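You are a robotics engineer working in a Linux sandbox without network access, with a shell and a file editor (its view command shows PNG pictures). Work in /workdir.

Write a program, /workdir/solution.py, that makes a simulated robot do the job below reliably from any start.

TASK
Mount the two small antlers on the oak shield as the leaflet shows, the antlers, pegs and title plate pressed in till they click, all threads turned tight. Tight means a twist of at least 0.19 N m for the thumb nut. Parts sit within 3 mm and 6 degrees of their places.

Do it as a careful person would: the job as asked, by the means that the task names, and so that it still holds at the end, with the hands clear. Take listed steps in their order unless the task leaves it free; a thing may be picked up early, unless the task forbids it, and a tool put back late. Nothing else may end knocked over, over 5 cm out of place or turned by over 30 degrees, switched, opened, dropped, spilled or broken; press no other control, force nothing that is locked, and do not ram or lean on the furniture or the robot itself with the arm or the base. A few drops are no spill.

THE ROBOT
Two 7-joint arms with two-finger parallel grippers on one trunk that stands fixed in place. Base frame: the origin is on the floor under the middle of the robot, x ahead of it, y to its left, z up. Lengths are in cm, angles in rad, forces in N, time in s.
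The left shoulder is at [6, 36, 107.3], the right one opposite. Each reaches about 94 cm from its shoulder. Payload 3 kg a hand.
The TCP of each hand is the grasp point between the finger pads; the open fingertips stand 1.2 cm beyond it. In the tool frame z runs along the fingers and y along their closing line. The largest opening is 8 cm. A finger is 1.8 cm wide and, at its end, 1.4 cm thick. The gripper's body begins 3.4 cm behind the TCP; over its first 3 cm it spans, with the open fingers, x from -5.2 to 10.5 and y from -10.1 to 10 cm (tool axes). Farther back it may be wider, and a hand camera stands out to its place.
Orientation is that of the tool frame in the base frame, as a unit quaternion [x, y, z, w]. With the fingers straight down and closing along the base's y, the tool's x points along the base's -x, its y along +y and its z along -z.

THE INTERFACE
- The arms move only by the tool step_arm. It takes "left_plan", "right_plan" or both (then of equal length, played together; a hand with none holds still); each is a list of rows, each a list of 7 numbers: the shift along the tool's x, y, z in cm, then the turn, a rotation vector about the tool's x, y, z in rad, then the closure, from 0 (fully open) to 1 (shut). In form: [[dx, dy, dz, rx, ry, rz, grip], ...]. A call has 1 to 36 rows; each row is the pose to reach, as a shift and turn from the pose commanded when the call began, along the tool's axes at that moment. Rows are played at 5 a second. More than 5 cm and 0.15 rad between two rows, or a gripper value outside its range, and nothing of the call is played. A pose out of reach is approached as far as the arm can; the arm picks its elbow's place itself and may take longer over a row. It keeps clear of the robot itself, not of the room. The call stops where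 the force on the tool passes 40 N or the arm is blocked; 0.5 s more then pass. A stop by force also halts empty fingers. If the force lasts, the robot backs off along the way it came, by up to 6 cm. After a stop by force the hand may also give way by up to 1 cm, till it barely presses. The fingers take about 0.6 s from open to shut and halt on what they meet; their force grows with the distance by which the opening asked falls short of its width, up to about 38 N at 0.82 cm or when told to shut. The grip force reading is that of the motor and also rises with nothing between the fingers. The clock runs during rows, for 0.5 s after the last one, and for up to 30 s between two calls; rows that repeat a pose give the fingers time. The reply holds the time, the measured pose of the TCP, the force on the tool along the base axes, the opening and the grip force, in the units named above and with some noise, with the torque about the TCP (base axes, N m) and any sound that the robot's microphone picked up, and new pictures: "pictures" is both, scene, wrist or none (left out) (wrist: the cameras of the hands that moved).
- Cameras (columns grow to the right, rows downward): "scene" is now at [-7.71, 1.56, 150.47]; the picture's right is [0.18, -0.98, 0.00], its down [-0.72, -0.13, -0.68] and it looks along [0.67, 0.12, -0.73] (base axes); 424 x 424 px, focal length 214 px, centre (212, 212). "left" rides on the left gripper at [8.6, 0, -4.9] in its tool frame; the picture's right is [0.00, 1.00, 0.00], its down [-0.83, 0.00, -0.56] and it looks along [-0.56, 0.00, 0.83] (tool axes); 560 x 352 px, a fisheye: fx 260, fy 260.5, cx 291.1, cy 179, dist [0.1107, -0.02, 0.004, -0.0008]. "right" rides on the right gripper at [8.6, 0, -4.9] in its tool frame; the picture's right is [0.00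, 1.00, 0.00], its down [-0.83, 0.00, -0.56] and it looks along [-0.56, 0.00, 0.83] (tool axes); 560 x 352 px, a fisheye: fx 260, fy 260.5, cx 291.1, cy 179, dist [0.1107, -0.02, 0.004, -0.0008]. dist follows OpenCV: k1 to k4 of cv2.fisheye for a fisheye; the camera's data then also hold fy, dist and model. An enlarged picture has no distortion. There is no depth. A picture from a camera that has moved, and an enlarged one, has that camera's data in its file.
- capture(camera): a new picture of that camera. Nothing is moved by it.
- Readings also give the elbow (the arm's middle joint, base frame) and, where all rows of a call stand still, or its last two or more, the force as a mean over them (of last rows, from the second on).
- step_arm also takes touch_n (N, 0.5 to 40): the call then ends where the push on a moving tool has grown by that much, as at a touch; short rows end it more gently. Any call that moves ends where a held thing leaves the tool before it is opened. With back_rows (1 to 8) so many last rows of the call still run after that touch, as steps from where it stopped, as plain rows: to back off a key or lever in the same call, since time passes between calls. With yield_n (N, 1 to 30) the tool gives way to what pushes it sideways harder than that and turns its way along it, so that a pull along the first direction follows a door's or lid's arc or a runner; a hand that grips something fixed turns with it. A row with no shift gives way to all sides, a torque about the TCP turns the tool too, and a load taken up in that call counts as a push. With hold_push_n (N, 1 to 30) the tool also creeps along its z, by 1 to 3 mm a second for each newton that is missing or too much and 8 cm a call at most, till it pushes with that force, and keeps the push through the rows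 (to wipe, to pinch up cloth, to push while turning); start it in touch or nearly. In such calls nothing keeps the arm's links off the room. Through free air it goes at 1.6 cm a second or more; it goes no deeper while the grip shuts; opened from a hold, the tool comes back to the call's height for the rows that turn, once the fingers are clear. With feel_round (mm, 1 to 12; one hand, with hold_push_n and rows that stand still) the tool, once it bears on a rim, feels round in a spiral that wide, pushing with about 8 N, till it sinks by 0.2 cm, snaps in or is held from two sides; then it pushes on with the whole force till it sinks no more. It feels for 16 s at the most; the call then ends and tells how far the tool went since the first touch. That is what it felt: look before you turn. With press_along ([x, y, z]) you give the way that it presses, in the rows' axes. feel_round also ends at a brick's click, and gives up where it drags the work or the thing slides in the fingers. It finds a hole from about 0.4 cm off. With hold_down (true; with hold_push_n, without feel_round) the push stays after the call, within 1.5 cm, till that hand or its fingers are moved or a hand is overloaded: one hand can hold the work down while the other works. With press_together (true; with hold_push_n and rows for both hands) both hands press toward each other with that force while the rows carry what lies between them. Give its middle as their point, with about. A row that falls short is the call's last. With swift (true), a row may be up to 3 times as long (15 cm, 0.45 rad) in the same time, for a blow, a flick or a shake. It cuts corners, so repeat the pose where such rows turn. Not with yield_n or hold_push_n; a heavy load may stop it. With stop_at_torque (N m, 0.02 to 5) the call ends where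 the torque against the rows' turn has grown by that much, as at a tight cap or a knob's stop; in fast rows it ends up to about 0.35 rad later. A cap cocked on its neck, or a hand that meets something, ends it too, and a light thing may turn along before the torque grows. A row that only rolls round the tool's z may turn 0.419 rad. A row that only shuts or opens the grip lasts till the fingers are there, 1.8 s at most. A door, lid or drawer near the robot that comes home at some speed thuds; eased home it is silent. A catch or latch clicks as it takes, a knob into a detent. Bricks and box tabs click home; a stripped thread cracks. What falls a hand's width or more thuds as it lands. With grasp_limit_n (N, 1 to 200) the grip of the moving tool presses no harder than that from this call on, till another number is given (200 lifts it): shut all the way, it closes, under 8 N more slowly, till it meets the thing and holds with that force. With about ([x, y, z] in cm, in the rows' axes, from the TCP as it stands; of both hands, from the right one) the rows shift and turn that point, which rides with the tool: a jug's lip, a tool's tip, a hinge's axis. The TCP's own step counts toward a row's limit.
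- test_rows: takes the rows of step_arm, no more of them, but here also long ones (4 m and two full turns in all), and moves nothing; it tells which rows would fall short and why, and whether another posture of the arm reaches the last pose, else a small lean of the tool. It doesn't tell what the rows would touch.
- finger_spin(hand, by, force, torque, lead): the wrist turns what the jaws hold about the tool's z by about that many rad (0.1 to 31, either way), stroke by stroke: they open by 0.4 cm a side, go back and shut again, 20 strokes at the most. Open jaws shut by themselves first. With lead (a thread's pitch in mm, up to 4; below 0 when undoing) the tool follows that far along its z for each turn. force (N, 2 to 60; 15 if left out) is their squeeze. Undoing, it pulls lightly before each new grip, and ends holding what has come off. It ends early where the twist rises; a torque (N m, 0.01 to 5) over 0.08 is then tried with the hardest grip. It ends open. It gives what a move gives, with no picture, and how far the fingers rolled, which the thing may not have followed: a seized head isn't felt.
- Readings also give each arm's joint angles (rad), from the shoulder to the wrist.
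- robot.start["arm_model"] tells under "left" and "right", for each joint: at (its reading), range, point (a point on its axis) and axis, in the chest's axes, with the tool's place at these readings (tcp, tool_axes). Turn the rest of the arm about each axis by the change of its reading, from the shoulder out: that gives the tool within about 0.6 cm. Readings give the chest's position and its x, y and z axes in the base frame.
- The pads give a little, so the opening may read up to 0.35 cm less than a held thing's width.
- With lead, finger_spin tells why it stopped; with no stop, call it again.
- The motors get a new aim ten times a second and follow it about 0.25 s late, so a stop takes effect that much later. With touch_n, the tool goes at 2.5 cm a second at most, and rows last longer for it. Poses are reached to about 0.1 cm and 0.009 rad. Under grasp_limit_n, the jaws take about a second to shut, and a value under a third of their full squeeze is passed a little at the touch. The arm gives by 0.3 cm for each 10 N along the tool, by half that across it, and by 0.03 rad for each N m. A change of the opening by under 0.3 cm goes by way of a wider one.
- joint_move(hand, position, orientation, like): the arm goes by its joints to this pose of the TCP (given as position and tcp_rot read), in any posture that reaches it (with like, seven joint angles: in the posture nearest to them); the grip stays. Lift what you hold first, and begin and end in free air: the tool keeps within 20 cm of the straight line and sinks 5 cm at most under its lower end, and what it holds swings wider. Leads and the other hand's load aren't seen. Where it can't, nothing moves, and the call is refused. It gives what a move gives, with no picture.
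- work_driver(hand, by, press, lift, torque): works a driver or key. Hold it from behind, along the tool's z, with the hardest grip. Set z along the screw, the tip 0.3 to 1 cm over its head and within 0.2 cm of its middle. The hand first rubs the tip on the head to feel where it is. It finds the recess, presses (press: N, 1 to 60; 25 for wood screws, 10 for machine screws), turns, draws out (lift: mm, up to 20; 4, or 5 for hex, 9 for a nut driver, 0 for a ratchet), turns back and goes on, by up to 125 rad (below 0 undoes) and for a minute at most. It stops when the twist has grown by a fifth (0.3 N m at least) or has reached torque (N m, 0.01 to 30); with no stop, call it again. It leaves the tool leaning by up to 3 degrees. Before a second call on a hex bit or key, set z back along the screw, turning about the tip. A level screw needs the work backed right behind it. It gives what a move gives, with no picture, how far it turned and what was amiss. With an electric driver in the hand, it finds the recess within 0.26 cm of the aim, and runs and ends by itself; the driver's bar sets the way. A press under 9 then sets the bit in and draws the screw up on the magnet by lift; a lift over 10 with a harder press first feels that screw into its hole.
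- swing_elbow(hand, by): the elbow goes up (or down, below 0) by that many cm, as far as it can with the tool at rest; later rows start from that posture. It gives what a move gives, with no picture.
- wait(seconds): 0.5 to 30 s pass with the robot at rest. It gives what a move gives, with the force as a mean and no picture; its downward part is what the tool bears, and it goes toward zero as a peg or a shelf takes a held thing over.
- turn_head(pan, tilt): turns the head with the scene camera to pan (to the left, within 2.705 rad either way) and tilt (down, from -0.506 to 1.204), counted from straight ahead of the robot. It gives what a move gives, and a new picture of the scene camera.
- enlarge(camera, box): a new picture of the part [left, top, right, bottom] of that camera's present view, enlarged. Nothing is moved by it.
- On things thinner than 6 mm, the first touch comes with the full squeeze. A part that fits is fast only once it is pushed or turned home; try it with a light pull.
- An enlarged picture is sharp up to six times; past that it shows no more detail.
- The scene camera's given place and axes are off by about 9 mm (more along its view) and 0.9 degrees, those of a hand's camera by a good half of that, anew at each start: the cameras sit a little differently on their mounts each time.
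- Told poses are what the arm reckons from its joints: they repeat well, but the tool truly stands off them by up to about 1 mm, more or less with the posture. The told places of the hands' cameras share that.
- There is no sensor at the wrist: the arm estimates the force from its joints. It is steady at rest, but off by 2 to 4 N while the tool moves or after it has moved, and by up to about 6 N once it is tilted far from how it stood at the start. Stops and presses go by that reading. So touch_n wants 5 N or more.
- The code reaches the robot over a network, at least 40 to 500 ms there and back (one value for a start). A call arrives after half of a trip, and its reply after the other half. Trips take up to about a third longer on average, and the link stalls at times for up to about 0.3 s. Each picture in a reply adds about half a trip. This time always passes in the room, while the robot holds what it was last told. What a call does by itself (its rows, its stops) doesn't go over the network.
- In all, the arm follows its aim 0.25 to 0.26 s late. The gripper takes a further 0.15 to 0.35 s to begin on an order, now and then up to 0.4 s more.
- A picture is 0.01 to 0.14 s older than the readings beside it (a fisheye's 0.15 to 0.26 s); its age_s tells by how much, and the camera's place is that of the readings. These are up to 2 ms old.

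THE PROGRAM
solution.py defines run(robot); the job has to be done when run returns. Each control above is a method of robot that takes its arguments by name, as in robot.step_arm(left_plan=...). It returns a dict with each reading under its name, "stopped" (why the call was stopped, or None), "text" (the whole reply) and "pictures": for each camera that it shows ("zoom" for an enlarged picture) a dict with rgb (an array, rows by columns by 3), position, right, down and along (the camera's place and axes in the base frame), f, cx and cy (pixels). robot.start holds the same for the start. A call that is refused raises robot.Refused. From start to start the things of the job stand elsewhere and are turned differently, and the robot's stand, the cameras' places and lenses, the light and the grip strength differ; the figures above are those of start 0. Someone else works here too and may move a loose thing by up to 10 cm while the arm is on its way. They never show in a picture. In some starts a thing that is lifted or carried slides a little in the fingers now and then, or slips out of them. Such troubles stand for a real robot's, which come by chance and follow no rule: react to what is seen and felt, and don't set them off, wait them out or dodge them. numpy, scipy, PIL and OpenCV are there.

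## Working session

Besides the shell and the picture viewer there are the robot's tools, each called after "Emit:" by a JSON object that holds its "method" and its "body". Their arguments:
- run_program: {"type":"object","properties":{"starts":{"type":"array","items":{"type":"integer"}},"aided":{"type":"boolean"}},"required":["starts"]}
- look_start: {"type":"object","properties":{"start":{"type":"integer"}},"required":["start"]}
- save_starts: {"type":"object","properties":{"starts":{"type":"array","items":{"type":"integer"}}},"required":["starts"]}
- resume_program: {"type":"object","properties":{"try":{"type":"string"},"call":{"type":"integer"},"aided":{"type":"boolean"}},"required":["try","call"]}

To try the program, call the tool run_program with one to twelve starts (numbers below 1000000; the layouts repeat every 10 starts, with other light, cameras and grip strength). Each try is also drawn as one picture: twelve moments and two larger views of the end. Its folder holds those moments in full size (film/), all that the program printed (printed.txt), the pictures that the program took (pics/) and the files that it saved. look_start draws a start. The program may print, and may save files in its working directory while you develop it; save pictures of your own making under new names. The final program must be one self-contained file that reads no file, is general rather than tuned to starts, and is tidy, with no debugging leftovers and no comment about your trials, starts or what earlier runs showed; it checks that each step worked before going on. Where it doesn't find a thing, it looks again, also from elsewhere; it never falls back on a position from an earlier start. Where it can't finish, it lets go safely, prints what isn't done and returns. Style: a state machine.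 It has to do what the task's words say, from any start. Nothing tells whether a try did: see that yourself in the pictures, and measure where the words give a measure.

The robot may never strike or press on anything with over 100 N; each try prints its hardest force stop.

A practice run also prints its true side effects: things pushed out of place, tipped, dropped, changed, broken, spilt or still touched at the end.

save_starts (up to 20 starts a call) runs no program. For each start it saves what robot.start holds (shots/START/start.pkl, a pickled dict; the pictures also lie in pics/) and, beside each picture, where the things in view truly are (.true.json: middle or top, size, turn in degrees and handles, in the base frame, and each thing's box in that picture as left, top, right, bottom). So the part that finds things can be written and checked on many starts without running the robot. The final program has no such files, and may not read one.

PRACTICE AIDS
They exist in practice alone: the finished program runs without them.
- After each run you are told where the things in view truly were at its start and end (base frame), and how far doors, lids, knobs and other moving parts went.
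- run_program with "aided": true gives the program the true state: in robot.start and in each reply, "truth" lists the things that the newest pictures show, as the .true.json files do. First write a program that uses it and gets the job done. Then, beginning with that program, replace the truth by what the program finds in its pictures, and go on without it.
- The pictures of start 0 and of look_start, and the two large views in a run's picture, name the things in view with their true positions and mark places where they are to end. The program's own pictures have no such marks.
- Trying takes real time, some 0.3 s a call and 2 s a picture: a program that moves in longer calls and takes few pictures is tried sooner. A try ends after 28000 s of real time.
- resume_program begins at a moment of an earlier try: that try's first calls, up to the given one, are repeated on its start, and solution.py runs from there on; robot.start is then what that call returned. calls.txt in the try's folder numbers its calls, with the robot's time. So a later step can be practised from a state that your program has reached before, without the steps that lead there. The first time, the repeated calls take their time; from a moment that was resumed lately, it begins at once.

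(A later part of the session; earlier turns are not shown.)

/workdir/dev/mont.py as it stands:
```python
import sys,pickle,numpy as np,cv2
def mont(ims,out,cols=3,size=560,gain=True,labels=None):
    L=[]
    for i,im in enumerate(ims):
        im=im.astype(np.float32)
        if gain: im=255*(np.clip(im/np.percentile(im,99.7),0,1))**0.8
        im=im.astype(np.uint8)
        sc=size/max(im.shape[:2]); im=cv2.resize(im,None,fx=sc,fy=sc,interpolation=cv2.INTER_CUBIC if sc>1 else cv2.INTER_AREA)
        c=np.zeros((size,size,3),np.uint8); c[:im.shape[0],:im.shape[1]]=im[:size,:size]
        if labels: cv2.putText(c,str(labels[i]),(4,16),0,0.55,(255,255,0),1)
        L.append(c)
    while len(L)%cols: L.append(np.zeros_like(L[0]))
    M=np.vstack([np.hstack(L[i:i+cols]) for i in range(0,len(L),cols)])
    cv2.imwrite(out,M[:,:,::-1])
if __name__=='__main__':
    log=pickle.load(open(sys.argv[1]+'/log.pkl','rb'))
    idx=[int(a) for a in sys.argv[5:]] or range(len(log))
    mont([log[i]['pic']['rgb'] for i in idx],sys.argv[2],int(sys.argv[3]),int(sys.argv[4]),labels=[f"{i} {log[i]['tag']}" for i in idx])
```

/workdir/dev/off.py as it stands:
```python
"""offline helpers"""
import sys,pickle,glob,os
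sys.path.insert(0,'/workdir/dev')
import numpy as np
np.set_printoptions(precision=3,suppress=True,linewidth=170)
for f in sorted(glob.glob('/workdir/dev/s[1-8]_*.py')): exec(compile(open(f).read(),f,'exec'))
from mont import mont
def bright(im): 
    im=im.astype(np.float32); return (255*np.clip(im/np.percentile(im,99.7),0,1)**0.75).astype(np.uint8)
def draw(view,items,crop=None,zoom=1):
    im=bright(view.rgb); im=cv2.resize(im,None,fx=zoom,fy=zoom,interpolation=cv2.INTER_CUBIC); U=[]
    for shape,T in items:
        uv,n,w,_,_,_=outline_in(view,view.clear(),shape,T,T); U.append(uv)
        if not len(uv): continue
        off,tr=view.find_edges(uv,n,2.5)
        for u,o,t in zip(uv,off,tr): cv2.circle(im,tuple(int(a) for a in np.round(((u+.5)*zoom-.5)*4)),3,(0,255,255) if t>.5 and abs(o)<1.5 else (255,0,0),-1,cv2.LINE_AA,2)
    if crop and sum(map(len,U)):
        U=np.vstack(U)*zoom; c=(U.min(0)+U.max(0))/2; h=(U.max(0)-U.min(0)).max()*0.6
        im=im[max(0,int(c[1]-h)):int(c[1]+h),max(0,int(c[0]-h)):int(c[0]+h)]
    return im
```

Emit:
{"method": "run_program", "body": {"starts": [10,11,12,13,14,15,16,17,18,19], "aided": true}}

```text
start 10: the program ran to its end; ended at 49 s after 29 calls; force stops 0; side effects: none; picture: runs/013_start10/film.png
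truly, at the start (base frame, cm): oak shield middle [70.2, 26.6, 77.5], turned 88.0 degrees; backing pad middle [61.8, 58.6, 75.8], turned -95.0 degrees; walnut block middle [78.9, 53.0, 75.7], turned -88.0 degrees; leather cover middle [70.8, 57.9, 75.8], turned -95.0 degrees; thick washer middle [64.1, 8.4, 76.5], turned -179.0 degrees; thick washer middle [64.2, 2.6, 76.5], turned -179.0 degrees; brass collar middle [64.3, -4.1, 76.6], turned -179.0 degrees; brass collar middle [64.4, -10.9, 76.6], turned -179.0 degrees; thumb nut middle [86.4, 33.6, 74.8], turned 99.0 degrees; thumb nut middle [89.4, 14.2, 74.8], turned -11.0 degrees; forked antler middle [91.3, 53.3, 74.9], turned -172.0 degrees; three-point antler middle [87.3, -5.3, 74.8], turned -8.0 degrees; title plate middle [58.5, -7.2, 74.8], turned -83.0 degrees; hanging peg middle [79.0, 8.6, 76.9], turned -63.0 degrees; hanging peg middle [56.9, 9.5, 76.9], turned -14.0 degrees; hanging peg middle [76.8, -10.3, 76.9], turned -6.0 degrees
truly, at the end (base frame, cm): oak shield middle [70.2, 26.6, 77.5], turned 88.0 degrees; backing pad middle [61.8, 58.6, 75.8], turned -95.0 degrees; walnut block middle [78.9, 53.0, 75.7], turned -88.0 degrees; leather cover middle [70.8, 57.9, 75.8], turned -95.0 degrees; thick washer middle [64.1, 8.4, 76.5], turned -179.0 degrees; thick washer middle [64.2, 2.6, 76.5], turned -179.0 degrees; brass collar middle [64.3, -4.1, 76.6], turned -179.0 degrees; brass collar middle [64.4, -10.9, 76.6], turned -179.0 degrees; thumb nut middle [86.4, 33.6, 74.8], turned 99.0 degrees; thumb nut middle [89.4, 14.2, 74.8], turned -11.0 degrees; forked antler middle [91.3, 53.3, 74.9], turned -172.0 degrees; three-point antler middle [87.3, -5.3, 74.8], turned -8.0 degrees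; title plate middle [58.5, -7.2, 74.8], turned -83.0 degrees; hanging peg middle [79.0, 8.6, 76.9], turned -63.0 degrees; hanging peg middle [56.9, 9.5, 76.9], turned -14.0 degrees; hanging peg middle [76.8, -10.3, 76.9], turned -6.0 degrees
4 survey t 9.9 [73.08 55.   99.41] w 8.0 gf 0.1 F [-0.71  1.15  0.18] T [-0.01, 0.08, -0.29] 
6 survey t 12.1 [73.13 35.   99.52] w 8.0 gf 0.0 F [0.19 1.87 0.38] T [-0.07, 0.13, -0.29] 
8 survey t 14.2 [73.03 14.98 99.51] w 8.0 gf 0.0 F [ 0.5   1.47 -0.03] T [0.14, 0.03, -0.38] 
10 cal t 16.1 [69.35 26.59 87.94] w 8.0 gf 0.1 F [ 0.32  1.72 -0.19] T [-0.02, -0.01, -0.28] 
12 cal t 19.7 [70.21 29.33 87.63] w 8.0 gf 0.1 F [-0.26  0.23 -0.2 ] T [0.04, 0.07, -0.31] 
14 cal t 23.3 [67.49 26.55 87.74] w 8.0 gf 0.0 F [0.62 1.51 0.12] T [-0.14, 0.31, -0.22] 
16 cal t 26.9 [70.19 23.93 87.59] w 8.0 gf 0.0 F [-0.19  0.78 -0.64] T [0.0, 0.03, -0.03] 
20 survey t 37.6 [73.1   5.01 99.54] w 8.0 gf 0.0 F [-1.81 -1.38 -0.62] T [0.34, -0.26, -0.06] 
22 survey t 39.8 [ 73.2  -17.01  99.51] w 8.0 gf 0.1 F [-0.63 -0.92 -0.63] T [0.24, -0.13, -0.03] 
24 cal t 42.0 [65.15 -2.4  87.45] w 8.0 gf 0.1 F [-1.33  0.21 -1.07] T [0.07, -0.07, -0.21] 
26 cal t 45.5 [65.96 -5.2  87.12] w 8.0 gf 0.2 F [-0.55  0.04 -1.59] T [0.17, -0.02, -0.07] 
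28 cal t 49.0 [63.33 -2.47 87.16] w 8.0 gf 0.0 F [-0.34 -0.15 -0.75] T [0.2, -0.06, -0.07]

start 11: the program ran to its end; ended at 50 s after 29 calls; force stops 0; side effects: none; picture: runs/013_start11/film.png
truly, at the start (base frame, cm): oak shield middle [81.3, 17.2, 77.5], turned -87.0 degrees; backing pad middle [61.1, 41.3, 75.8], turned -87.0 degrees; walnut block middle [78.4, 42.3, 75.7], turned -86.0 degrees; leather cover middle [70.0, 41.7, 75.8], turned -87.0 degrees; thick washer middle [63.1, -2.5, 76.5], turned 180.0 degrees; thick washer middle [63.1, -8.3, 76.5], turned 180.0 degrees; brass collar middle [63.1, -15.0, 76.6], turned 180.0 degrees; brass collar middle [63.1, -21.8, 76.6], turned 180.0 degrees; thumb nut middle [64.0, 24.1, 74.8], turned 166.0 degrees; thumb nut middle [82.3, -2.3, 74.8], turned 9.0 degrees; forked antler middle [91.3, 43.3, 74.9], turned -172.0 degrees; three-point antler middle [87.3, -15.3, 74.8], turned -8.0 degrees; title plate middle [74.4, -21.2, 75.0], turned 26.0 degrees; hanging peg middle [58.1, 1.2, 76.9], turned -157.0 degrees; hanging peg middle [69.6, -27.2, 76.9], turned -122.0 degrees; hanging peg middle [74.4, -1.8, 76.9], turned 162.0 degrees
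truly, at the end (base frame, cm): oak shield middle [81.3, 17.2, 77.5], turned -87.0 degrees; backing pad middle [61.1, 41.3, 75.8], turned -87.0 degrees; walnut block middle [78.4, 42.3, 75.7], turned -86.0 degrees; leather cover middle [70.0, 41.7, 75.8], turned -87.0 degrees; thick washer middle [63.1, -2.5, 76.5], turned 180.0 degrees; thick washer middle [63.1, -8.3, 76.5], turned 180.0 degrees; brass collar middle [63.1, -15.0, 76.6], turned 180.0 degrees; brass collar middle [63.1, -21.8, 76.6], turned 180.0 degrees; thumb nut middle [64.0, 24.1, 74.8], turned 166.0 degrees; thumb nut middle [82.3, -2.3, 74.8], turned 9.0 degrees; forked antler middle [91.3, 43.3, 74.9], turned -172.0 degrees; three-point antler middle [87.3, -15.3, 74.8], turned -8.0 degrees; title plate middle [74.4, -21.2, 75.0], turned 26.0 degrees; hanging peg middle [58.1, 1.2, 76.9], turned -157.0 degrees; hanging peg middle [69.6, -27.2, 76.9], turned -122.0 degrees; hanging peg middle [74.4, -1.8, 76.9], turned 162.0 degrees
4 survey t 9.7 [73.11 55.05 99.49] w 8.0 gf 0.0 F [ 0.32 -2.62 -0.16] T [-0.01, -0.13, 0.1] 
6 survey t 11.9 [73.09 34.98 99.49] w 8.0 gf 0.1 F [ 0.86 -1.01  0.2 ] T [0.06, -0.03, 0.1] 
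8 survey t 14.1 [73.02 14.94 99.45] w 8.0 gf 0.1 F [ 0.7  -0.97 -0.86] T [-0.01, -0.03, 0.06] 
10 cal t 16.1 [80.4  17.27 87.94] w 8.0 gf 0.1 F [-0.41 -1.34  0.01] T [0.11, -0.25, -0.03] 
12 cal t 19.7 [81.3  19.82 87.66] w 8.0 gf 0.0 F [ 0.23 -1.71  0.91] T [0.08, -0.08, 0.14] 
14 cal t 23.4 [78.65 17.18 87.67] w 8.0 gf 0.1 F [0.75 1.14 0.72] T [-0.15, 0.01, 0.05] 
16 cal t 26.9 [81.24 14.55 87.69] w 8.0 gf 0.2 F [-0.82 -0.33  1.08] T [-0.13, 0.07, -0.05] 
20 survey t 38.4 [73.12  5.   99.44] w 8.0 gf 0.1 F [ 0.46 -0.28  1.25] T [0.07, 0.14, 0.22] 
22 survey t 40.6 [ 73.02 -16.95  99.55] w 8.0 gf 0.1 F [0.41 0.94 0.6 ] T [-0.02, 0.15, 0.08] 
24 cal t 42.6 [ 65.08 -12.52  87.43] w 8.0 gf 0.0 F [-0.06  0.37  0.72] T [0.13, -0.14, 0.22] 
26 cal t 46.2 [ 66.01 -15.12  87.2 ] w 8.0 gf 0.1 F [0.52 0.19 1.21] T [-0.01, 0.22, 0.1] 
28 cal t 49.8 [ 63.33 -12.53  87.13] w 8.0 gf 0.0 F [ 1.09 -0.6   0.68] T [0.12, 0.11, 0.13]

start 12: the program ran to its end; ended at 55 s after 29 calls; force stops 0; side effects: none; picture: runs/013_start12/film.png
truly, at the start (base frame, cm): oak shield middle [71.6, 24.2, 77.5], turned -85.0 degrees; backing pad middle [62.4, 57.0, 75.8], turned -94.0 degrees; walnut block middle [79.4, 61.0, 75.7], turned 90.0 degrees; leather cover middle [71.4, 56.5, 75.8], turned -94.0 degrees; thick washer middle [62.7, 5.4, 76.5], turned -179.0 degrees; thick washer middle [62.7, -0.4, 76.5], turned -179.0 degrees; brass collar middle [62.8, -7.1, 76.6], turned -179.0 degrees; brass collar middle [62.9, -13.9, 76.6], turned -179.0 degrees; thumb nut middle [54.8, 28.0, 74.8], turned -35.0 degrees; thumb nut middle [56.3, 6.1, 74.8], turned -26.0 degrees; forked antler middle [91.3, 53.3, 74.9], turned -172.0 degrees; three-point antler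 middle [87.3, -5.3, 74.8], turned -8.0 degrees; title plate middle [74.0, -12.3, 74.8], turned 111.0 degrees; hanging peg middle [56.3, -2.8, 76.9], turned -50.0 degrees; hanging peg middle [90.2, 9.6, 76.9], turned 150.0 degrees; hanging peg middle [74.7, 3.2, 76.9], turned 133.0 degrees
truly, at the end (base frame, cm): oak shield middle [71.6, 24.2, 77.5], turned -85.0 degrees; backing pad middle [62.4, 57.0, 75.8], turned -94.0 degrees; walnut block middle [79.4, 61.0, 75.7], turned 90.0 degrees; leather cover middle [71.4, 56.5, 75.8], turned -94.0 degrees; thick washer middle [62.7, 5.4, 76.5], turned -179.0 degrees; thick washer middle [62.7, -0.4, 76.5], turned -179.0 degrees; brass collar middle [62.8, -7.1, 76.6], turned -179.0 degrees; brass collar middle [62.9, -13.9, 76.6], turned -179.0 degrees; thumb nut middle [54.8, 28.0, 74.8], turned -35.0 degrees; thumb nut middle [56.3, 6.1, 74.8], turned -26.0 degrees; forked antler middle [91.3, 53.3, 74.9], turned -172.0 degrees; three-point antler middle [87.3, -5.3, 74.8], turned -8.0 degrees; title plate middle [74.0, -12.3, 74.8], turned 111.0 degrees; hanging peg middle [56.3, -2.8, 76.9], turned -50.0 degrees; hanging peg middle [90.2, 9.6, 76.9], turned 150.0 degrees; hanging peg middle [74.7, 3.2, 76.9], turned 133.0 degrees
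4 survey t 10.6 [73.08 55.04 99.5 ] w 8.01 gf 0.0 F [ 0.89 -0.18 -1.98] T [0.06, -0.14, 0.29] 
6 survey t 13.2 [72.99 34.99 99.47] w 8.01 gf 0.1 F [ 0.77 -0.87 -2.47] T [0.11, -0.06, 0.35] 
8 survey t 15.7 [73.09 14.95 99.41] w 8.01 gf 0.0 F [-0.52 -0.91 -2.44] T [0.06, -0.25, 0.05] 
10 cal t 18.1 [70.67 24.19 87.97] w 8.01 gf 0.1 F [-0.71  0.03 -3.  ] T [-0.05, -0.09, 0.37] 
12 cal t 22.1 [71.59 26.86 87.62] w 8.01 gf 0.0 F [ 0.1   0.6  -1.71] T [0.05, 0.15, 0.08] 
14 cal t 26.0 [69.   24.15 87.66] w 8.01 gf 0.0 F [ 0.27  0.86 -2.35] T [-0.02, 0.04, 0.16] 
16 cal t 30.0 [71.6  21.57 87.72] w 8.01 gf 0.1 F [ 0.02  0.11 -1.79] T [0.06, -0.35, 0.09] 
20 survey t 41.8 [73.13  4.88 99.55] w 8.01 gf 0.1 F [-0.3   0.39  0.95] T [0.07, -0.12, -0.21] 
22 survey t 44.4 [ 72.97 -17.02  99.45] w 8.01 gf 0.1 F [-0.54  0.11 -0.7 ] T [-0.03, -0.3, -0.15] 
24 cal t 46.9 [65.06 -2.47 87.48] w 8.01 gf 0.1 F [-1.17  0.52 -0.31] T [-0.14, -0.28, -0.11] 
26 cal t 50.9 [66.   -5.15 87.16] w 8.01 gf 0.1 F [-1.59  0.86  0.83] T [-0.12, -0.13, -0.1] 
28 cal t 54.9 [63.38 -2.48 87.26] w 8.01 gf 0.1 F [-2.64  0.    0.35] T [-0.09, -0.26, -0.15]

start 13: the program ran to its end; ended at 51 s after 29 calls; force stops 0; side effects: none; picture: runs/013_start13/film.png
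truly, at the start (base frame, cm): oak shield middle [71.6, 29.3, 77.5], turned -92.0 degrees; backing pad middle [60.1, 55.2, 75.8], turned -81.0 degrees; walnut block middle [78.2, 61.0, 75.7], turned 86.0 degrees; leather cover middle [69.0, 56.6, 75.8], turned -81.0 degrees; thick washer middle [63.2, 7.9, 76.5], turned 177.0 degrees; thick washer middle [63.0, 2.1, 76.5], turned 177.0 degrees; brass collar middle [62.7, -4.6, 76.6], turned 177.0 degrees; brass collar middle [62.3, -11.3, 76.6], turned 177.0 degrees; thumb nut middle [75.9, -5.6, 74.8], turned -81.0 degrees; thumb nut middle [56.0, -7.3, 74.8], turned 151.0 degrees; forked antler middle [91.3, 53.3, 74.9], turned -172.0 degrees; three-point antler middle [87.3, -5.3, 74.8], turned -8.0 degrees; title plate middle [90.2, 13.7, 74.8], turned -47.0 degrees; hanging peg middle [62.9, 13.7, 76.9], turned -108.0 degrees; hanging peg middle [55.4, 23.3, 76.9], turned 119.0 degrees; hanging peg middle [76.4, 13.9, 76.9], turned 106.0 degrees
truly, at the end (base frame, cm): oak shield middle [71.6, 29.3, 77.5], turned -92.0 degrees; backing pad middle [60.1, 55.2, 75.8], turned -81.0 degrees; walnut block middle [78.2, 61.0, 75.7], turned 86.0 degrees; leather cover middle [69.0, 56.6, 75.8], turned -81.0 degrees; thick washer middle [63.2, 7.9, 76.5], turned 177.0 degrees; thick washer middle [63.0, 2.1, 76.5], turned 177.0 degrees; brass collar middle [62.7, -4.6, 76.6], turned 177.0 degrees; brass collar middle [62.3, -11.3, 76.6], turned 177.0 degrees; thumb nut middle [75.9, -5.6, 74.8], turned -81.0 degrees; thumb nut middle [56.0, -7.3, 74.8], turned 151.0 degrees; forked antler middle [91.3, 53.3, 74.9], turned -172.0 degrees; three-point antler middle [87.3, -5.3, 74.8], turned -8.0 degrees; title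 plate middle [90.2, 13.7, 74.8], turned -47.0 degrees; hanging peg middle [62.9, 13.7, 76.9], turned -108.0 degrees; hanging peg middle [55.4, 23.3, 76.9], turned 119.0 degrees; hanging peg middle [76.4, 13.9, 76.9], turned 106.0 degrees
4 survey t 10.4 [73.1  54.99 99.5 ] w 7.99 gf 0.1 F [0.63 2.37 1.23] T [-0.16, -0.14, -0.11] 
6 survey t 12.6 [73.14 35.04 99.4 ] w 7.99 gf 0.0 F [-0.33  1.63  1.56] T [-0.12, -0.08, -0.02] 
8 survey t 14.8 [73.16 14.94 99.42] w 7.99 gf 0.1 F [0.38 2.98 1.64] T [-0.23, 0.01, -0.07] 
10 cal t 17.0 [70.65 29.37 87.94] w 7.99 gf 0.1 F [-0.3   1.56  0.69] T [-0.07, -0.03, 0.0] 
12 cal t 20.7 [71.6 31.9 87.8] w 7.99 gf 0.1 F [-0.77  1.16  0.49] T [-0.09, -0.31, 0.09] 
14 cal t 24.3 [69.   29.31 87.61] w 7.99 gf 0.0 F [0.01 0.41 1.5 ] T [-0.05, -0.03, -0.13] 
16 cal t 27.9 [71.57 26.65 87.72] w 7.99 gf 0.1 F [-0.34  0.53  0.05] T [-0.1, -0.25, -0.08] 
20 survey t 38.9 [73.1   4.95 99.4 ] w 7.99 gf 0.0 F [-0.64  1.42  1.28] T [-0.06, 0.01, 0.05] 
22 survey t 41.1 [ 73.09 -17.01  99.45] w 7.99 gf 0.0 F [-0.59  1.01  1.14] T [0.03, 0.07, -0.06] 
24 cal t 43.3 [65.05 -2.5  87.55] w 7.99 gf 0.0 F [1.32 0.92 1.5 ] T [-0.05, 0.23, 0.06] 
26 cal t 46.9 [65.94 -5.13 87.12] w 7.99 gf 0.0 F [ 0.08  2.11 -1.  ] T [-0.17, 0.07, -0.01] 
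28 cal t 50.6 [63.34 -2.56 87.16] w 7.99 gf 0.0 F [ 0.88  1.3  -0.91] T [-0.09, 0.13, 0.01]

start 14: the program ran to its end; ended at 51 s after 29 calls; force stops 0; side effects: none; picture: runs/013_start14/film.png
truly, at the start (base frame, cm): oak shield middle [75.2, 22.7, 77.5], turned 173.0 degrees; backing pad middle [58.6, 48.5, 75.8], turned -90.0 degrees; walnut block middle [76.7, 48.4, 75.7], turned -99.0 degrees; leather cover middle [67.6, 48.5, 75.8], turned -90.0 degrees; thick washer middle [63.5, 3.2, 76.5], turned 179.0 degrees; thick washer middle [63.4, -2.6, 76.5], turned 179.0 degrees; brass collar middle [63.2, -9.3, 76.6], turned 179.0 degrees; brass collar middle [63.1, -16.1, 76.6], turned 179.0 degrees; thumb nut middle [93.3, 24.7, 74.8], turned -96.0 degrees; thumb nut middle [76.3, -11.5, 74.8], turned -134.0 degrees; forked antler middle [91.3, 48.3, 74.9], turned -172.0 degrees; three-point antler middle [87.3, -10.3, 74.8], turned -8.0 degrees; title plate middle [68.9, -14.7, 75.6], turned -91.0 degrees; hanging peg middle [92.8, 12.1, 76.9], turned -25.0 degrees; hanging peg middle [55.4, -4.8, 76.9], turned 154.0 degrees; hanging peg middle [61.4, -22.8, 76.9], turned -119.0 degrees
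truly, at the end (base frame, cm): oak shield middle [75.2, 22.7, 77.5], turned 173.0 degrees; backing pad middle [58.6, 48.5, 75.8], turned -90.0 degrees; walnut block middle [76.7, 48.4, 75.7], turned -99.0 degrees; leather cover middle [67.6, 48.5, 75.8], turned -90.0 degrees; thick washer middle [63.5, 3.2, 76.5], turned 179.0 degrees; thick washer middle [63.4, -2.6, 76.5], turned 179.0 degrees; brass collar middle [63.2, -9.3, 76.6], turned 179.0 degrees; brass collar middle [63.1, -16.1, 76.6], turned 179.0 degrees; thumb nut middle [93.3, 24.7, 74.8], turned -96.0 degrees; thumb nut middle [76.3, -11.5, 74.8], turned -134.0 degrees; forked antler middle [91.3, 48.3, 74.9], turned -172.0 degrees; three-point antler middle [87.3, -10.3, 74.8], turned -8.0 degrees; title plate middle [68.9, -14.7, 75.6], turned -91.0 degrees; hanging peg middle [92.8, 12.1, 76.9], turned -25.0 degrees; hanging peg middle [55.4, -4.8, 76.9], turned 154.0 degrees; hanging peg middle [61.4, -22.8, 76.9], turned -119.0 degrees
4 survey t 9.9 [73.14 55.07 99.43] w 7.99 gf 0.0 F [0.59 0.98 0.35] T [-0.3, 0.08, -0.06] 
6 survey t 12.2 [73.12 34.96 99.53] w 7.99 gf 0.0 F [ 0.06 -0.51 -0.39] T [-0.21, 0.1, 0.1] 
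8 survey t 14.4 [73.   14.98 99.51] w 7.99 gf 0.1 F [-0.17  0.6   0.17] T [-0.09, 0.07, 0.02] 
10 cal t 16.5 [74.3  22.67 87.91] w 7.99 gf 0.0 F [ 1.29 -0.02 -0.49] T [0.05, 0.15, -0.02] 
12 cal t 20.1 [75.15 25.31 87.63] w 7.99 gf 0.1 F [-0.18  0.76  2.31] T [-0.13, -0.16, -0.02] 
14 cal t 23.8 [72.6  22.78 87.74] w 7.99 gf 0.1 F [0.37 0.18 1.04] T [-0.05, -0.03, -0.05] 
16 cal t 27.5 [75.17 20.   87.63] w 7.99 gf 0.1 F [-0.13  0.81  0.55] T [-0.14, -0.01, -0.07] 
20 survey t 38.5 [73.1   4.94 99.42] w 7.99 gf 0.1 F [0.4  1.11 1.44] T [0.03, -0.09, -0.09] 
22 survey t 40.8 [ 73.02 -17.01  99.46] w 7.99 gf 0.1 F [0.38 0.64 0.87] T [-0.01, -0.02, -0.12] 
24 cal t 42.9 [65.11 -7.43 87.46] w 7.99 gf 0.0 F [0.23 0.98 0.44] T [0.01, 0.02, 0.08] 
26 cal t 46.7 [ 66.02 -10.2   87.15] w 7.99 gf 0.0 F [-1.    0.07  0.52] T [0.05, -0.16, 0.0] 
28 cal t 50.4 [63.35 -7.41 87.19] w 7.99 gf 0.1 F [-0.82 -0.28  0.07] T [0.08, -0.17, 0.01]

start 15: the program ran to its end; ended at 57 s after 29 calls; force stops 0; side effects: none; picture: runs/013_start15/film.png
truly, at the start (base frame, cm): oak shield middle [74.5, 17.2, 77.5], turned -90.0 degrees; backing pad middle [61.1, 41.1, 75.8], turned -89.0 degrees; walnut block middle [79.4, 44.5, 75.7], turned -92.0 degrees; leather cover middle [70.1, 41.3, 75.8], turned -89.0 degrees; thick washer middle [61.5, -1.2, 76.5], turned -176.0 degrees; thick washer middle [61.9, -7.0, 76.5], turned -176.0 degrees; brass collar middle [62.4, -13.7, 76.6], turned -176.0 degrees; brass collar middle [62.9, -20.5, 76.6], turned -176.0 degrees; thumb nut middle [55.2, -23.7, 74.8], turned 144.0 degrees; thumb nut middle [74.8, -10.3, 74.8], turned 87.0 degrees; forked antler middle [91.3, 43.3, 74.9], turned -172.0 degrees; three-point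 antler middle [87.3, -15.3, 74.8], turned -8.0 degrees; title plate middle [64.3, -27.1, 74.8], turned 175.0 degrees; hanging peg middle [57.2, 22.2, 76.9], turned -20.0 degrees; hanging peg middle [78.1, 0.3, 76.9], turned 86.0 degrees; hanging peg middle [82.5, -1.0, 76.9], turned -85.0 degrees
truly, at the end (base frame, cm): oak shield middle [74.5, 17.2, 77.5], turned -90.0 degrees; backing pad middle [61.1, 41.1, 75.8], turned -89.0 degrees; walnut block middle [79.4, 44.5, 75.7], turned -92.0 degrees; leather cover middle [70.1, 41.3, 75.8], turned -89.0 degrees; thick washer middle [61.5, -1.2, 76.5], turned -176.0 degrees; thick washer middle [61.9, -7.0, 76.5], turned -176.0 degrees; brass collar middle [62.4, -13.7, 76.6], turned -176.0 degrees; brass collar middle [62.9, -20.5, 76.6], turned -176.0 degrees; thumb nut middle [55.2, -23.7, 74.8], turned 144.0 degrees; thumb nut middle [74.8, -10.3, 74.8], turned 87.0 degrees; forked antler middle [91.3, 43.3, 74.9], turned -172.0 degrees; three-point antler middle [87.3, -15.3, 74.8], turned -8.0 degrees; title plate middle [64.3, -27.1, 74.8], turned 175.0 degrees; hanging peg middle [57.2, 22.2, 76.9], turned -20.0 degrees; hanging peg middle [78.1, 0.3, 76.9], turned 86.0 degrees; hanging peg middle [82.5, -1.0, 76.9], turned -85.0 degrees
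4 survey t 10.3 [72.99 55.02 99.5 ] w 7.99 gf 0.1 F [-1.56 -2.98  0.62] T [0.34, -0.06, 0.17] 
6 survey t 13.0 [73.16 34.99 99.41] w 7.99 gf 0.0 F [-0.57 -2.71 -0.38] T [0.33, -0.14, 0.31] 
8 survey t 15.7 [73.03 14.99 99.43] w 7.99 gf 0.0 F [-1.43 -1.72  1.16] T [0.26, 0.09, 0.21] 
10 cal t 18.1 [73.65 17.25 87.93] w 7.99 gf 0.1 F [-0.38 -1.8   0.21] T [0.24, 0.03, 0.2] 
12 cal t 22.2 [74.45 19.8  87.69] w 7.99 gf 0.1 F [ 0.36 -2.18  2.08] T [0.16, 0.24, 0.14] 
14 cal t 26.4 [71.81 17.2  87.7 ] w 7.99 gf 0.2 F [-0.25 -2.14  2.32] T [0.25, -0.09, 0.05] 
16 cal t 30.5 [74.53 14.54 87.7 ] w 7.99 gf 0.1 F [-0.12 -2.48  2.28] T [0.39, -0.03, 0.28] 
20 survey t 42.8 [73.14  4.98 99.48] w 7.99 gf 0.1 F [0.54 0.89 0.51] T [-0.1, 0.01, -0.07] 
22 survey t 45.5 [ 73.05 -17.01  99.43] w 7.99 gf 0.0 F [ 0.42 -0.42  0.28] T [-0.02, -0.22, 0.11] 
24 cal t 48.0 [ 65.05 -12.47  87.52] w 7.99 gf 0.0 F [ 0.3   0.73 -0.3 ] T [-0.1, -0.03, 0.05] 
26 cal t 52.3 [ 66.05 -15.16  87.11] w 7.99 gf 0.1 F [-0.15  0.45 -0.2 ] T [-0.07, -0.13, 0.07] 
28 cal t 56.4 [ 63.34 -12.48  87.22] w 7.99 gf 0.0 F [ 0.31  0.26 -0.31] T [-0.04, -0.11, 0.05]

start 16: the program ran to its end; ended at 54 s after 29 calls; force stops 0; side effects: none; picture: runs/013_start16/film.png
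truly, at the start (base frame, cm): oak shield middle [73.2, 21.3, 77.5], turned -90.0 degrees; backing pad middle [59.6, 48.5, 75.8], turned -90.0 degrees; walnut block middle [77.0, 51.2, 75.7], turned -93.0 degrees; leather cover middle [68.6, 48.6, 75.8], turned -90.0 degrees; thick washer middle [63.1, 2.5, 76.5], turned 180.0 degrees; thick washer middle [63.1, -3.3, 76.5], turned 180.0 degrees; brass collar middle [63.1, -10.0, 76.6], turned 180.0 degrees; brass collar middle [63.1, -16.8, 76.6], turned 180.0 degrees; thumb nut middle [90.8, 25.2, 74.8], turned 147.0 degrees; thumb nut middle [76.3, 2.6, 74.8], turned -160.0 degrees; forked antler middle [91.3, 48.3, 74.9], turned -172.0 degrees; three-point antler middle [87.3, -10.3, 74.8], turned -8.0 degrees; title plate middle [68.9, -15.3, 75.6], turned -90.0 degrees; hanging peg middle [56.8, -12.9, 76.9], turned -85.0 degrees; hanging peg middle [57.6, -20.9, 76.9], turned 7.0 degrees; hanging peg middle [76.3, -13.4, 76.9], turned -139.0 degrees
truly, at the end (base frame, cm): oak shield middle [73.2, 21.3, 77.5], turned -90.0 degrees; backing pad middle [59.6, 48.5, 75.8], turned -90.0 degrees; walnut block middle [77.0, 51.2, 75.7], turned -93.0 degrees; leather cover middle [68.6, 48.6, 75.8], turned -90.0 degrees; thick washer middle [63.1, 2.5, 76.5], turned 180.0 degrees; thick washer middle [63.1, -3.3, 76.5], turned 180.0 degrees; brass collar middle [63.1, -10.0, 76.6], turned 180.0 degrees; brass collar middle [63.1, -16.8, 76.6], turned 180.0 degrees; thumb nut middle [90.8, 25.2, 74.8], turned 147.0 degrees; thumb nut middle [76.3, 2.6, 74.8], turned -160.0 degrees; forked antler middle [91.3, 48.3, 74.9], turned -172.0 degrees; three-point antler middle [87.3, -10.3, 74.8], turned -8.0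 degrees; title plate middle [68.9, -15.3, 75.6], turned -90.0 degrees; hanging peg middle [56.8, -12.9, 76.9], turned -85.0 degrees; hanging peg middle [57.6, -20.9, 76.9], turned 7.0 degrees; hanging peg middle [76.3, -13.4, 76.9], turned -139.0 degrees
4 survey t 10.2 [73.1  55.07 99.51] w 8.0 gf 0.0 F [-0.73 -1.99  0.47] T [-0.11, -0.23, 0.16] 
6 survey t 12.7 [73.09 35.   99.44] w 8.0 gf 0.1 F [-1.06 -1.72 -0.06] T [-0.03, -0.03, 0.21] 
8 survey t 15.2 [73.11 15.   99.51] w 8.0 gf 0.2 F [-1.13 -1.4  -0.26] T [-0.06, -0.2, 0.24] 
10 cal t 17.4 [72.22 21.3  87.88] w 8.0 gf 0.2 F [-1.89 -1.58  0.3 ] T [-0.04, -0.24, 0.25] 
12 cal t 21.3 [73.22 23.92 87.64] w 8.0 gf 0.0 F [-2.29 -0.45 -0.2 ] T [0.09, -0.33, 0.02] 
14 cal t 25.2 [70.52 21.28 87.73] w 8.0 gf 0.0 F [-2.48 -0.38 -0.58] T [-0.06, -0.26, 0.0] 
16 cal t 29.2 [73.24 18.66 87.71] w 8.0 gf 0.1 F [-2.03 -1.76  1.41] T [0.09, -0.22, 0.14] 
20 survey t 41.1 [73.15  4.92 99.42] w 8.0 gf 0.0 F [-0.12 -0.86 -0.8 ] T [0.08, -0.06, 0.24] 
22 survey t 43.6 [ 73.02 -16.97  99.39] w 8.0 gf 0.1 F [-0.73 -0.73 -1.01] T [0.12, -0.07, 0.09] 
24 cal t 46.0 [65.19 -7.45 87.55] w 8.0 gf 0.1 F [-1.45 -1.28 -0.47] T [0.18, -0.08, 0.23] 
26 cal t 49.9 [ 65.95 -10.19  87.11] w 8.0 gf 0.1 F [-0.26 -0.15 -0.65] T [-0.12, 0.09, -0.07] 
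28 cal t 53.9 [63.31 -7.47 87.22] w 8.0 gf 0.0 F [-0.92 -1.15  0.1 ] T [0.15, -0.05, 0.01]

start 17: the program ran to its end; ended at 50 s after 29 calls; force stops 0; side effects: none; picture: runs/013_start17/film.png
truly, at the start (base frame, cm): oak shield middle [69.8, 19.1, 77.5], turned -87.0 degrees; backing pad middle [59.7, 44.1, 75.8], turned -87.0 degrees; walnut block middle [77.5, 42.3, 75.7], turned -92.0 degrees; leather cover middle [68.7, 44.6, 75.8], turned -87.0 degrees; thick washer middle [63.1, -2.5, 76.5], turned 180.0 degrees; thick washer middle [63.1, -8.3, 76.5], turned 180.0 degrees; brass collar middle [63.1, -15.0, 76.6], turned 180.0 degrees; brass collar middle [63.1, -21.8, 76.6], turned 180.0 degrees; thumb nut middle [87.8, 9.6, 74.8], turned -72.0 degrees; thumb nut middle [78.0, 1.1, 74.8], turned -161.0 degrees; forked antler middle [91.3, 43.3, 74.9], turned -172.0 degrees; three-point antler middle [87.3, -15.3, 74.8], turned -8.0 degrees; title plate middle [75.8, -24.1, 74.8], turned 103.0 degrees; hanging peg middle [57.5, -23.2, 76.9], turned 19.0 degrees; hanging peg middle [86.2, -1.8, 76.9], turned -68.0 degrees; hanging peg middle [62.9, -26.6, 76.9], turned 103.0 degrees
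truly, at the end (base frame, cm): oak shield middle [69.8, 19.1, 77.5], turned -87.0 degrees; backing pad middle [59.7, 44.1, 75.8], turned -87.0 degrees; walnut block middle [77.5, 42.3, 75.7], turned -92.0 degrees; leather cover middle [68.7, 44.6, 75.8], turned -87.0 degrees; thick washer middle [63.1, -2.5, 76.5], turned 180.0 degrees; thick washer middle [63.1, -8.3, 76.5], turned 180.0 degrees; brass collar middle [63.1, -15.0, 76.6], turned 180.0 degrees; brass collar middle [63.1, -21.8, 76.6], turned 180.0 degrees; thumb nut middle [87.8, 9.6, 74.8], turned -72.0 degrees; thumb nut middle [78.0, 1.1, 74.8], turned -161.0 degrees; forked antler middle [91.3, 43.3, 74.9], turned -172.0 degrees; three-point antler middle [87.3, -15.3, 74.8], turned -8.0 degrees; title plate middle [75.8, -24.1, 74.8], turned 103.0 degrees; hanging peg middle [57.5, -23.2, 76.9], turned 19.0 degrees; hanging peg middle [86.2, -1.8, 76.9], turned -68.0 degrees; hanging peg middle [62.9, -26.6, 76.9], turned 103.0 degrees
4 survey t 9.6 [73.03 55.08 99.38] w 7.99 gf 0.1 F [ 1.62 -3.39  0.31] T [0.22, 0.02, 0.04] 
6 survey t 11.8 [73.09 34.92 99.44] w 7.99 gf 0.1 F [ 0.05 -3.69  0.57] T [0.13, 0.12, -0.05] 
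8 survey t 13.9 [73.06 15.03 99.38] w 7.99 gf 0.0 F [ 0.19 -2.7   0.81] T [0.25, 0.12, -0.11] 
10 cal t 15.8 [68.9  19.07 87.92] w 7.99 gf 0.0 F [ 0.38 -1.84 -0.4 ] T [-0.03, 0.09, 0.06] 
12 cal t 19.4 [69.87 21.78 87.69] w 7.99 gf 0.1 F [ 2.21 -1.18 -0.41] T [-0.04, 0.16, -0.09] 
14 cal t 23.0 [67.12 19.11 87.65] w 7.99 gf 0.1 F [ 0.3  -1.3  -0.12] T [0.23, 0.12, -0.09] 
16 cal t 26.6 [69.83 16.42 87.64] w 7.99 gf 0.2 F [ 0.01 -1.61  0.09] T [0.03, -0.01, 0.08] 
20 survey t 38.1 [73.09  4.97 99.57] w 7.99 gf 0.0 F [0.07 2.22 0.3 ] T [-0.34, -0.07, -0.21] 
22 survey t 40.4 [ 73.09 -17.05  99.41] w 7.99 gf 0.1 F [-0.56  1.87  0.15] T [-0.24, 0.09, -0.15] 
24 cal t 42.4 [ 65.13 -12.46  87.45] w 7.99 gf 0.0 F [-0.06  0.77 -0.73] T [-0.11, 0.03, -0.1] 
26 cal t 46.0 [ 65.99 -15.14  87.2 ] w 7.99 gf 0.0 F [ 0.02  1.13 -1.31] T [-0.09, 0.03, 0.12] 
28 cal t 49.6 [ 63.34 -12.53  87.21] w 7.99 gf 0.0 F [-0.65  1.46 -0.38] T [-0.22, -0.12, 0.0]

start 18: the program ran to its end; ended at 50 s after 29 calls; force stops 0; side effects: none; picture: runs/013_start18/film.png
truly, at the start (base frame, cm): oak shield middle [77.3, 18.0, 77.5], turned -94.0 degrees; backing pad middle [58.4, 46.8, 75.8], turned -91.0 degrees; walnut block middle [77.0, 42.3, 75.7], turned -86.0 degrees; leather cover middle [67.4, 46.7, 75.8], turned -91.0 degrees; thick washer middle [63.1, -2.5, 76.5], turned 180.0 degrees; thick washer middle [63.1, -8.3, 76.5], turned 180.0 degrees; brass collar middle [63.1, -15.0, 76.6], turned 180.0 degrees; brass collar middle [63.1, -21.8, 76.6], turned 180.0 degrees; thumb nut middle [57.3, -9.1, 74.8], turned 109.0 degrees; thumb nut middle [74.7, -25.1, 74.8], turned -145.0 degrees; forked antler middle [91.3, 43.3, 74.9], turned -172.0 degrees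; three-point antler middle [87.3, -15.3, 74.8], turned -8.0 degrees; title plate middle [75.0, -7.3, 74.8], turned 98.0 degrees; hanging peg middle [58.3, 3.8, 76.9], turned 95.0 degrees; hanging peg middle [56.7, -25.3, 76.9], turned -63.0 degrees; hanging peg middle [85.3, 0.3, 76.9], turned -96.0 degrees
truly, at the end (base frame, cm): oak shield middle [77.3, 18.0, 77.5], turned -94.0 degrees; backing pad middle [58.4, 46.8, 75.8], turned -91.0 degrees; walnut block middle [77.0, 42.3, 75.7], turned -86.0 degrees; leather cover middle [67.4, 46.7, 75.8], turned -91.0 degrees; thick washer middle [63.1, -2.5, 76.5], turned 180.0 degrees; thick washer middle [63.1, -8.3, 76.5], turned 180.0 degrees; brass collar middle [63.1, -15.0, 76.6], turned 180.0 degrees; brass collar middle [63.1, -21.8, 76.6], turned 180.0 degrees; thumb nut middle [57.3, -9.1, 74.8], turned 109.0 degrees; thumb nut middle [74.7, -25.1, 74.8], turned -145.0 degrees; forked antler middle [91.3, 43.3, 74.9], turned -172.0 degrees; three-point antler middle [87.3, -15.3, 74.8], turned -8.0 degrees; title plate middle [75.0, -7.3, 74.8], turned 98.0 degrees; hanging peg middle [58.3, 3.8, 76.9], turned 95.0 degrees; hanging peg middle [56.7, -25.3, 76.9], turned -63.0 degrees; hanging peg middle [85.3, 0.3, 76.9], turned -96.0 degrees
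4 survey t 9.6 [73.04 55.07 99.39] w 8.0 gf 0.0 F [-1.25  1.52 -0.18] T [-0.05, -0.03, -0.15] 
6 survey t 11.9 [73.06 34.98 99.48] w 8.0 gf 0.1 F [-0.54  0.44 -0.27] T [-0.1, -0.01, -0.1] 
8 survey t 14.1 [73.09 15.01 99.49] w 8.0 gf 0.0 F [-0.51  0.76 -0.53] T [0.19, -0.01, -0.03] 
10 cal t 16.0 [76.41 18.03 87.91] w 8.0 gf 0.0 F [-0.06  0.37 -1.17] T [0.04, -0.16, -0.02] 
12 cal t 19.6 [77.36 20.64 87.71] w 8.0 gf 0.0 F [-0.33  0.41 -0.3 ] T [0.05, 0.07, -0.07] 
14 cal t 23.3 [74.65 18.03 87.69] w 8.0 gf 0.0 F [ 0.1   0.87 -0.34] T [0.05, 0.02, 0.07] 
16 cal t 27.0 [77.3  15.31 87.68] w 8.0 gf 0.2 F [-1.1   0.49  0.14] T [-0.1, -0.08, -0.02] 
20 survey t 38.3 [73.05  4.97 99.54] w 8.0 gf 0.1 F [-1.7   0.14  1.19] T [-0.01, -0.09, 0.01] 
22 survey t 40.7 [ 73.04 -16.99  99.6 ] w 8.0 gf 0.1 F [-0.98 -0.51  2.73] T [0.01, 0.15, 0.01] 
24 cal t 42.8 [ 65.17 -12.45  87.39] w 8.0 gf 0.1 F [-0.97 -0.02  2.04] T [0.05, 0.03, -0.02] 
26 cal t 46.5 [ 65.97 -15.18  87.18] w 8.0 gf 0.0 F [0.28 0.1  1.73] T [0.07, -0.02, 0.0] 
28 cal t 50.1 [ 63.42 -12.43  87.16] w 8.0 gf 0.1 F [-0.3  -0.9   2.15] T [0.04, -0.14, -0.12]

start 19: the program ran to its end; ended at 56 s after 29 calls; force stops 0; side effects: none; picture: runs/013_start19/film.png
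truly, at the start (base frame, cm): oak shield middle [79.9, 21.0, 77.5], turned 85.0 degrees; backing pad middle [60.3, 51.9, 75.8], turned -86.0 degrees; walnut block middle [77.9, 48.6, 75.7], turned -95.0 degrees; leather cover middle [69.3, 52.6, 75.8], turned -86.0 degrees; thick washer middle [63.1, 2.5, 76.5], turned 180.0 degrees; thick washer middle [63.1, -3.3, 76.5], turned 180.0 degrees; brass collar middle [63.1, -10.0, 76.6], turned 180.0 degrees; brass collar middle [63.1, -16.8, 76.6], turned 180.0 degrees; thumb nut middle [61.3, 20.6, 74.8], turned -47.0 degrees; thumb nut middle [74.9, -20.7, 74.8], turned 110.0 degrees; forked antler middle [91.3, 48.3, 74.9], turned -172.0 degrees; three-point antler middle [87.3, -10.3, 74.8], turned -8.0 degrees; title plate middle [56.5, -2.3, 74.8], turned 58.0 degrees; hanging peg middle [75.7, -12.7, 76.9], turned -30.0 degrees; hanging peg middle [56.3, 26.4, 76.9], turned -69.0 degrees; hanging peg middle [57.8, 13.3, 76.9], turned -48.0 degrees
truly, at the end (base frame, cm): oak shield middle [79.9, 21.0, 77.5], turned 85.0 degrees; backing pad middle [60.3, 51.9, 75.8], turned -86.0 degrees; walnut block middle [77.9, 48.6, 75.7], turned -95.0 degrees; leather cover middle [69.3, 52.6, 75.8], turned -86.0 degrees; thick washer middle [63.1, 2.5, 76.5], turned 180.0 degrees; thick washer middle [63.1, -3.3, 76.5], turned 180.0 degrees; brass collar middle [63.1, -10.0, 76.6], turned 180.0 degrees; brass collar middle [63.1, -16.8, 76.6], turned 180.0 degrees; thumb nut middle [61.3, 20.6, 74.8], turned -47.0 degrees; thumb nut middle [74.9, -20.7, 74.8], turned 110.0 degrees; forked antler middle [91.3, 48.3, 74.9], turned -172.0 degrees; three-point antler middle [87.3, -10.3, 74.8], turned -8.0 degrees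; title plate middle [56.5, -2.3, 74.8], turned 58.0 degrees; hanging peg middle [75.7, -12.7, 76.9], turned -30.0 degrees; hanging peg middle [56.3, 26.4, 76.9], turned -69.0 degrees; hanging peg middle [57.8, 13.3, 76.9], turned -48.0 degrees
4 survey t 10.6 [73.11 54.96 99.44] w 8.01 gf 0.0 F [-1.04 -3.96 -1.02] T [0.44, -0.19, 0.0] 
6 survey t 13.1 [73.14 35.   99.5 ] w 8.01 gf 0.1 F [-1.46 -2.45 -1.74] T [0.35, -0.14, -0.02] 
8 survey t 15.7 [73.11 15.02 99.37] w 8.01 gf 0.0 F [-0.6  -1.45 -1.27] T [0.12, -0.01, -0.15] 
10 cal t 18.0 [78.92 20.97 87.85] w 8.01 gf 0.1 F [-1.02  0.34 -1.31] T [-0.02, -0.08, -0.18] 
12 cal t 21.9 [79.86 23.67 87.69] w 8.01 gf 0.0 F [-1.11 -1.05 -0.15] T [0.19, -0.23, -0.09] 
14 cal t 25.9 [77.28 21.01 87.68] w 8.01 gf 0.0 F [-1.07 -0.62  0.99] T [0.24, -0.16, -0.1] 
16 cal t 29.8 [79.89 18.33 87.68] w 8.01 gf 0.0 F [-1.15 -0.94  0.16] T [0.16, -0.17, -0.21] 
20 survey t 42.4 [73.16  5.   99.5 ] w 8.01 gf 0.1 F [-2.87  0.22  2.96] T [-0.03, -0.22, -0.05] 
22 survey t 44.9 [ 73.08 -16.94  99.43] w 8.01 gf 0.1 F [-2.57 -0.51  2.56] T [-0.1, -0.02, 0.01] 
24 cal t 47.3 [65.07 -7.54 87.45] w 8.01 gf 0.1 F [-1.46 -0.88  1.99] T [0.11, 0.03, 0.07] 
26 cal t 51.2 [ 66.02 -10.13  87.17] w 8.01 gf 0.0 F [-1.08 -1.15  3.28] T [0.15, 0.02, 0.0] 
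28 cal t 55.2 [63.33 -7.48 87.2 ] w 8.01 gf 0.1 F [-1.66 -0.1   2.21] T [0.04, -0.2, 0.03]
```

```bash
cd /workdir; ls runs; grep -h -E "out of reach|STOP" runs/*_start1?/printed.txt | cut -c1-250 | head
```

```text
002_start1
003_start1
004_start1
005_start1
006_start1
007_start7
008_start0
009_start0
010_start0
011_start0
012_start1
013_start10
013_start11
013_start12
013_start13
013_start14
013_start15
013_start16
013_start17
013_start18
013_start19
```

```bash
cd /workdir; cat > dev/m7.py <<'EOF'
from off import *
ims=[];lab=[]
for s in range(10,20):
    log=pickle.load(open(f'runs/013_start{s}/log.pkl','rb'))
    for i in (3,10): ims.append(log[i]['pic']['rgb'])
H=np.vstack([np.hstack(ims[i:i+4]) for i in range(0,20,4)])
cv2.imwrite('pics/a.png',cv2.resize(H,None,fx=.85,fy=.85,interpolation=cv2.INTER_AREA)[:,:,::-1])
EOF
python3 dev/m7.py
```

```text
(no output)
```

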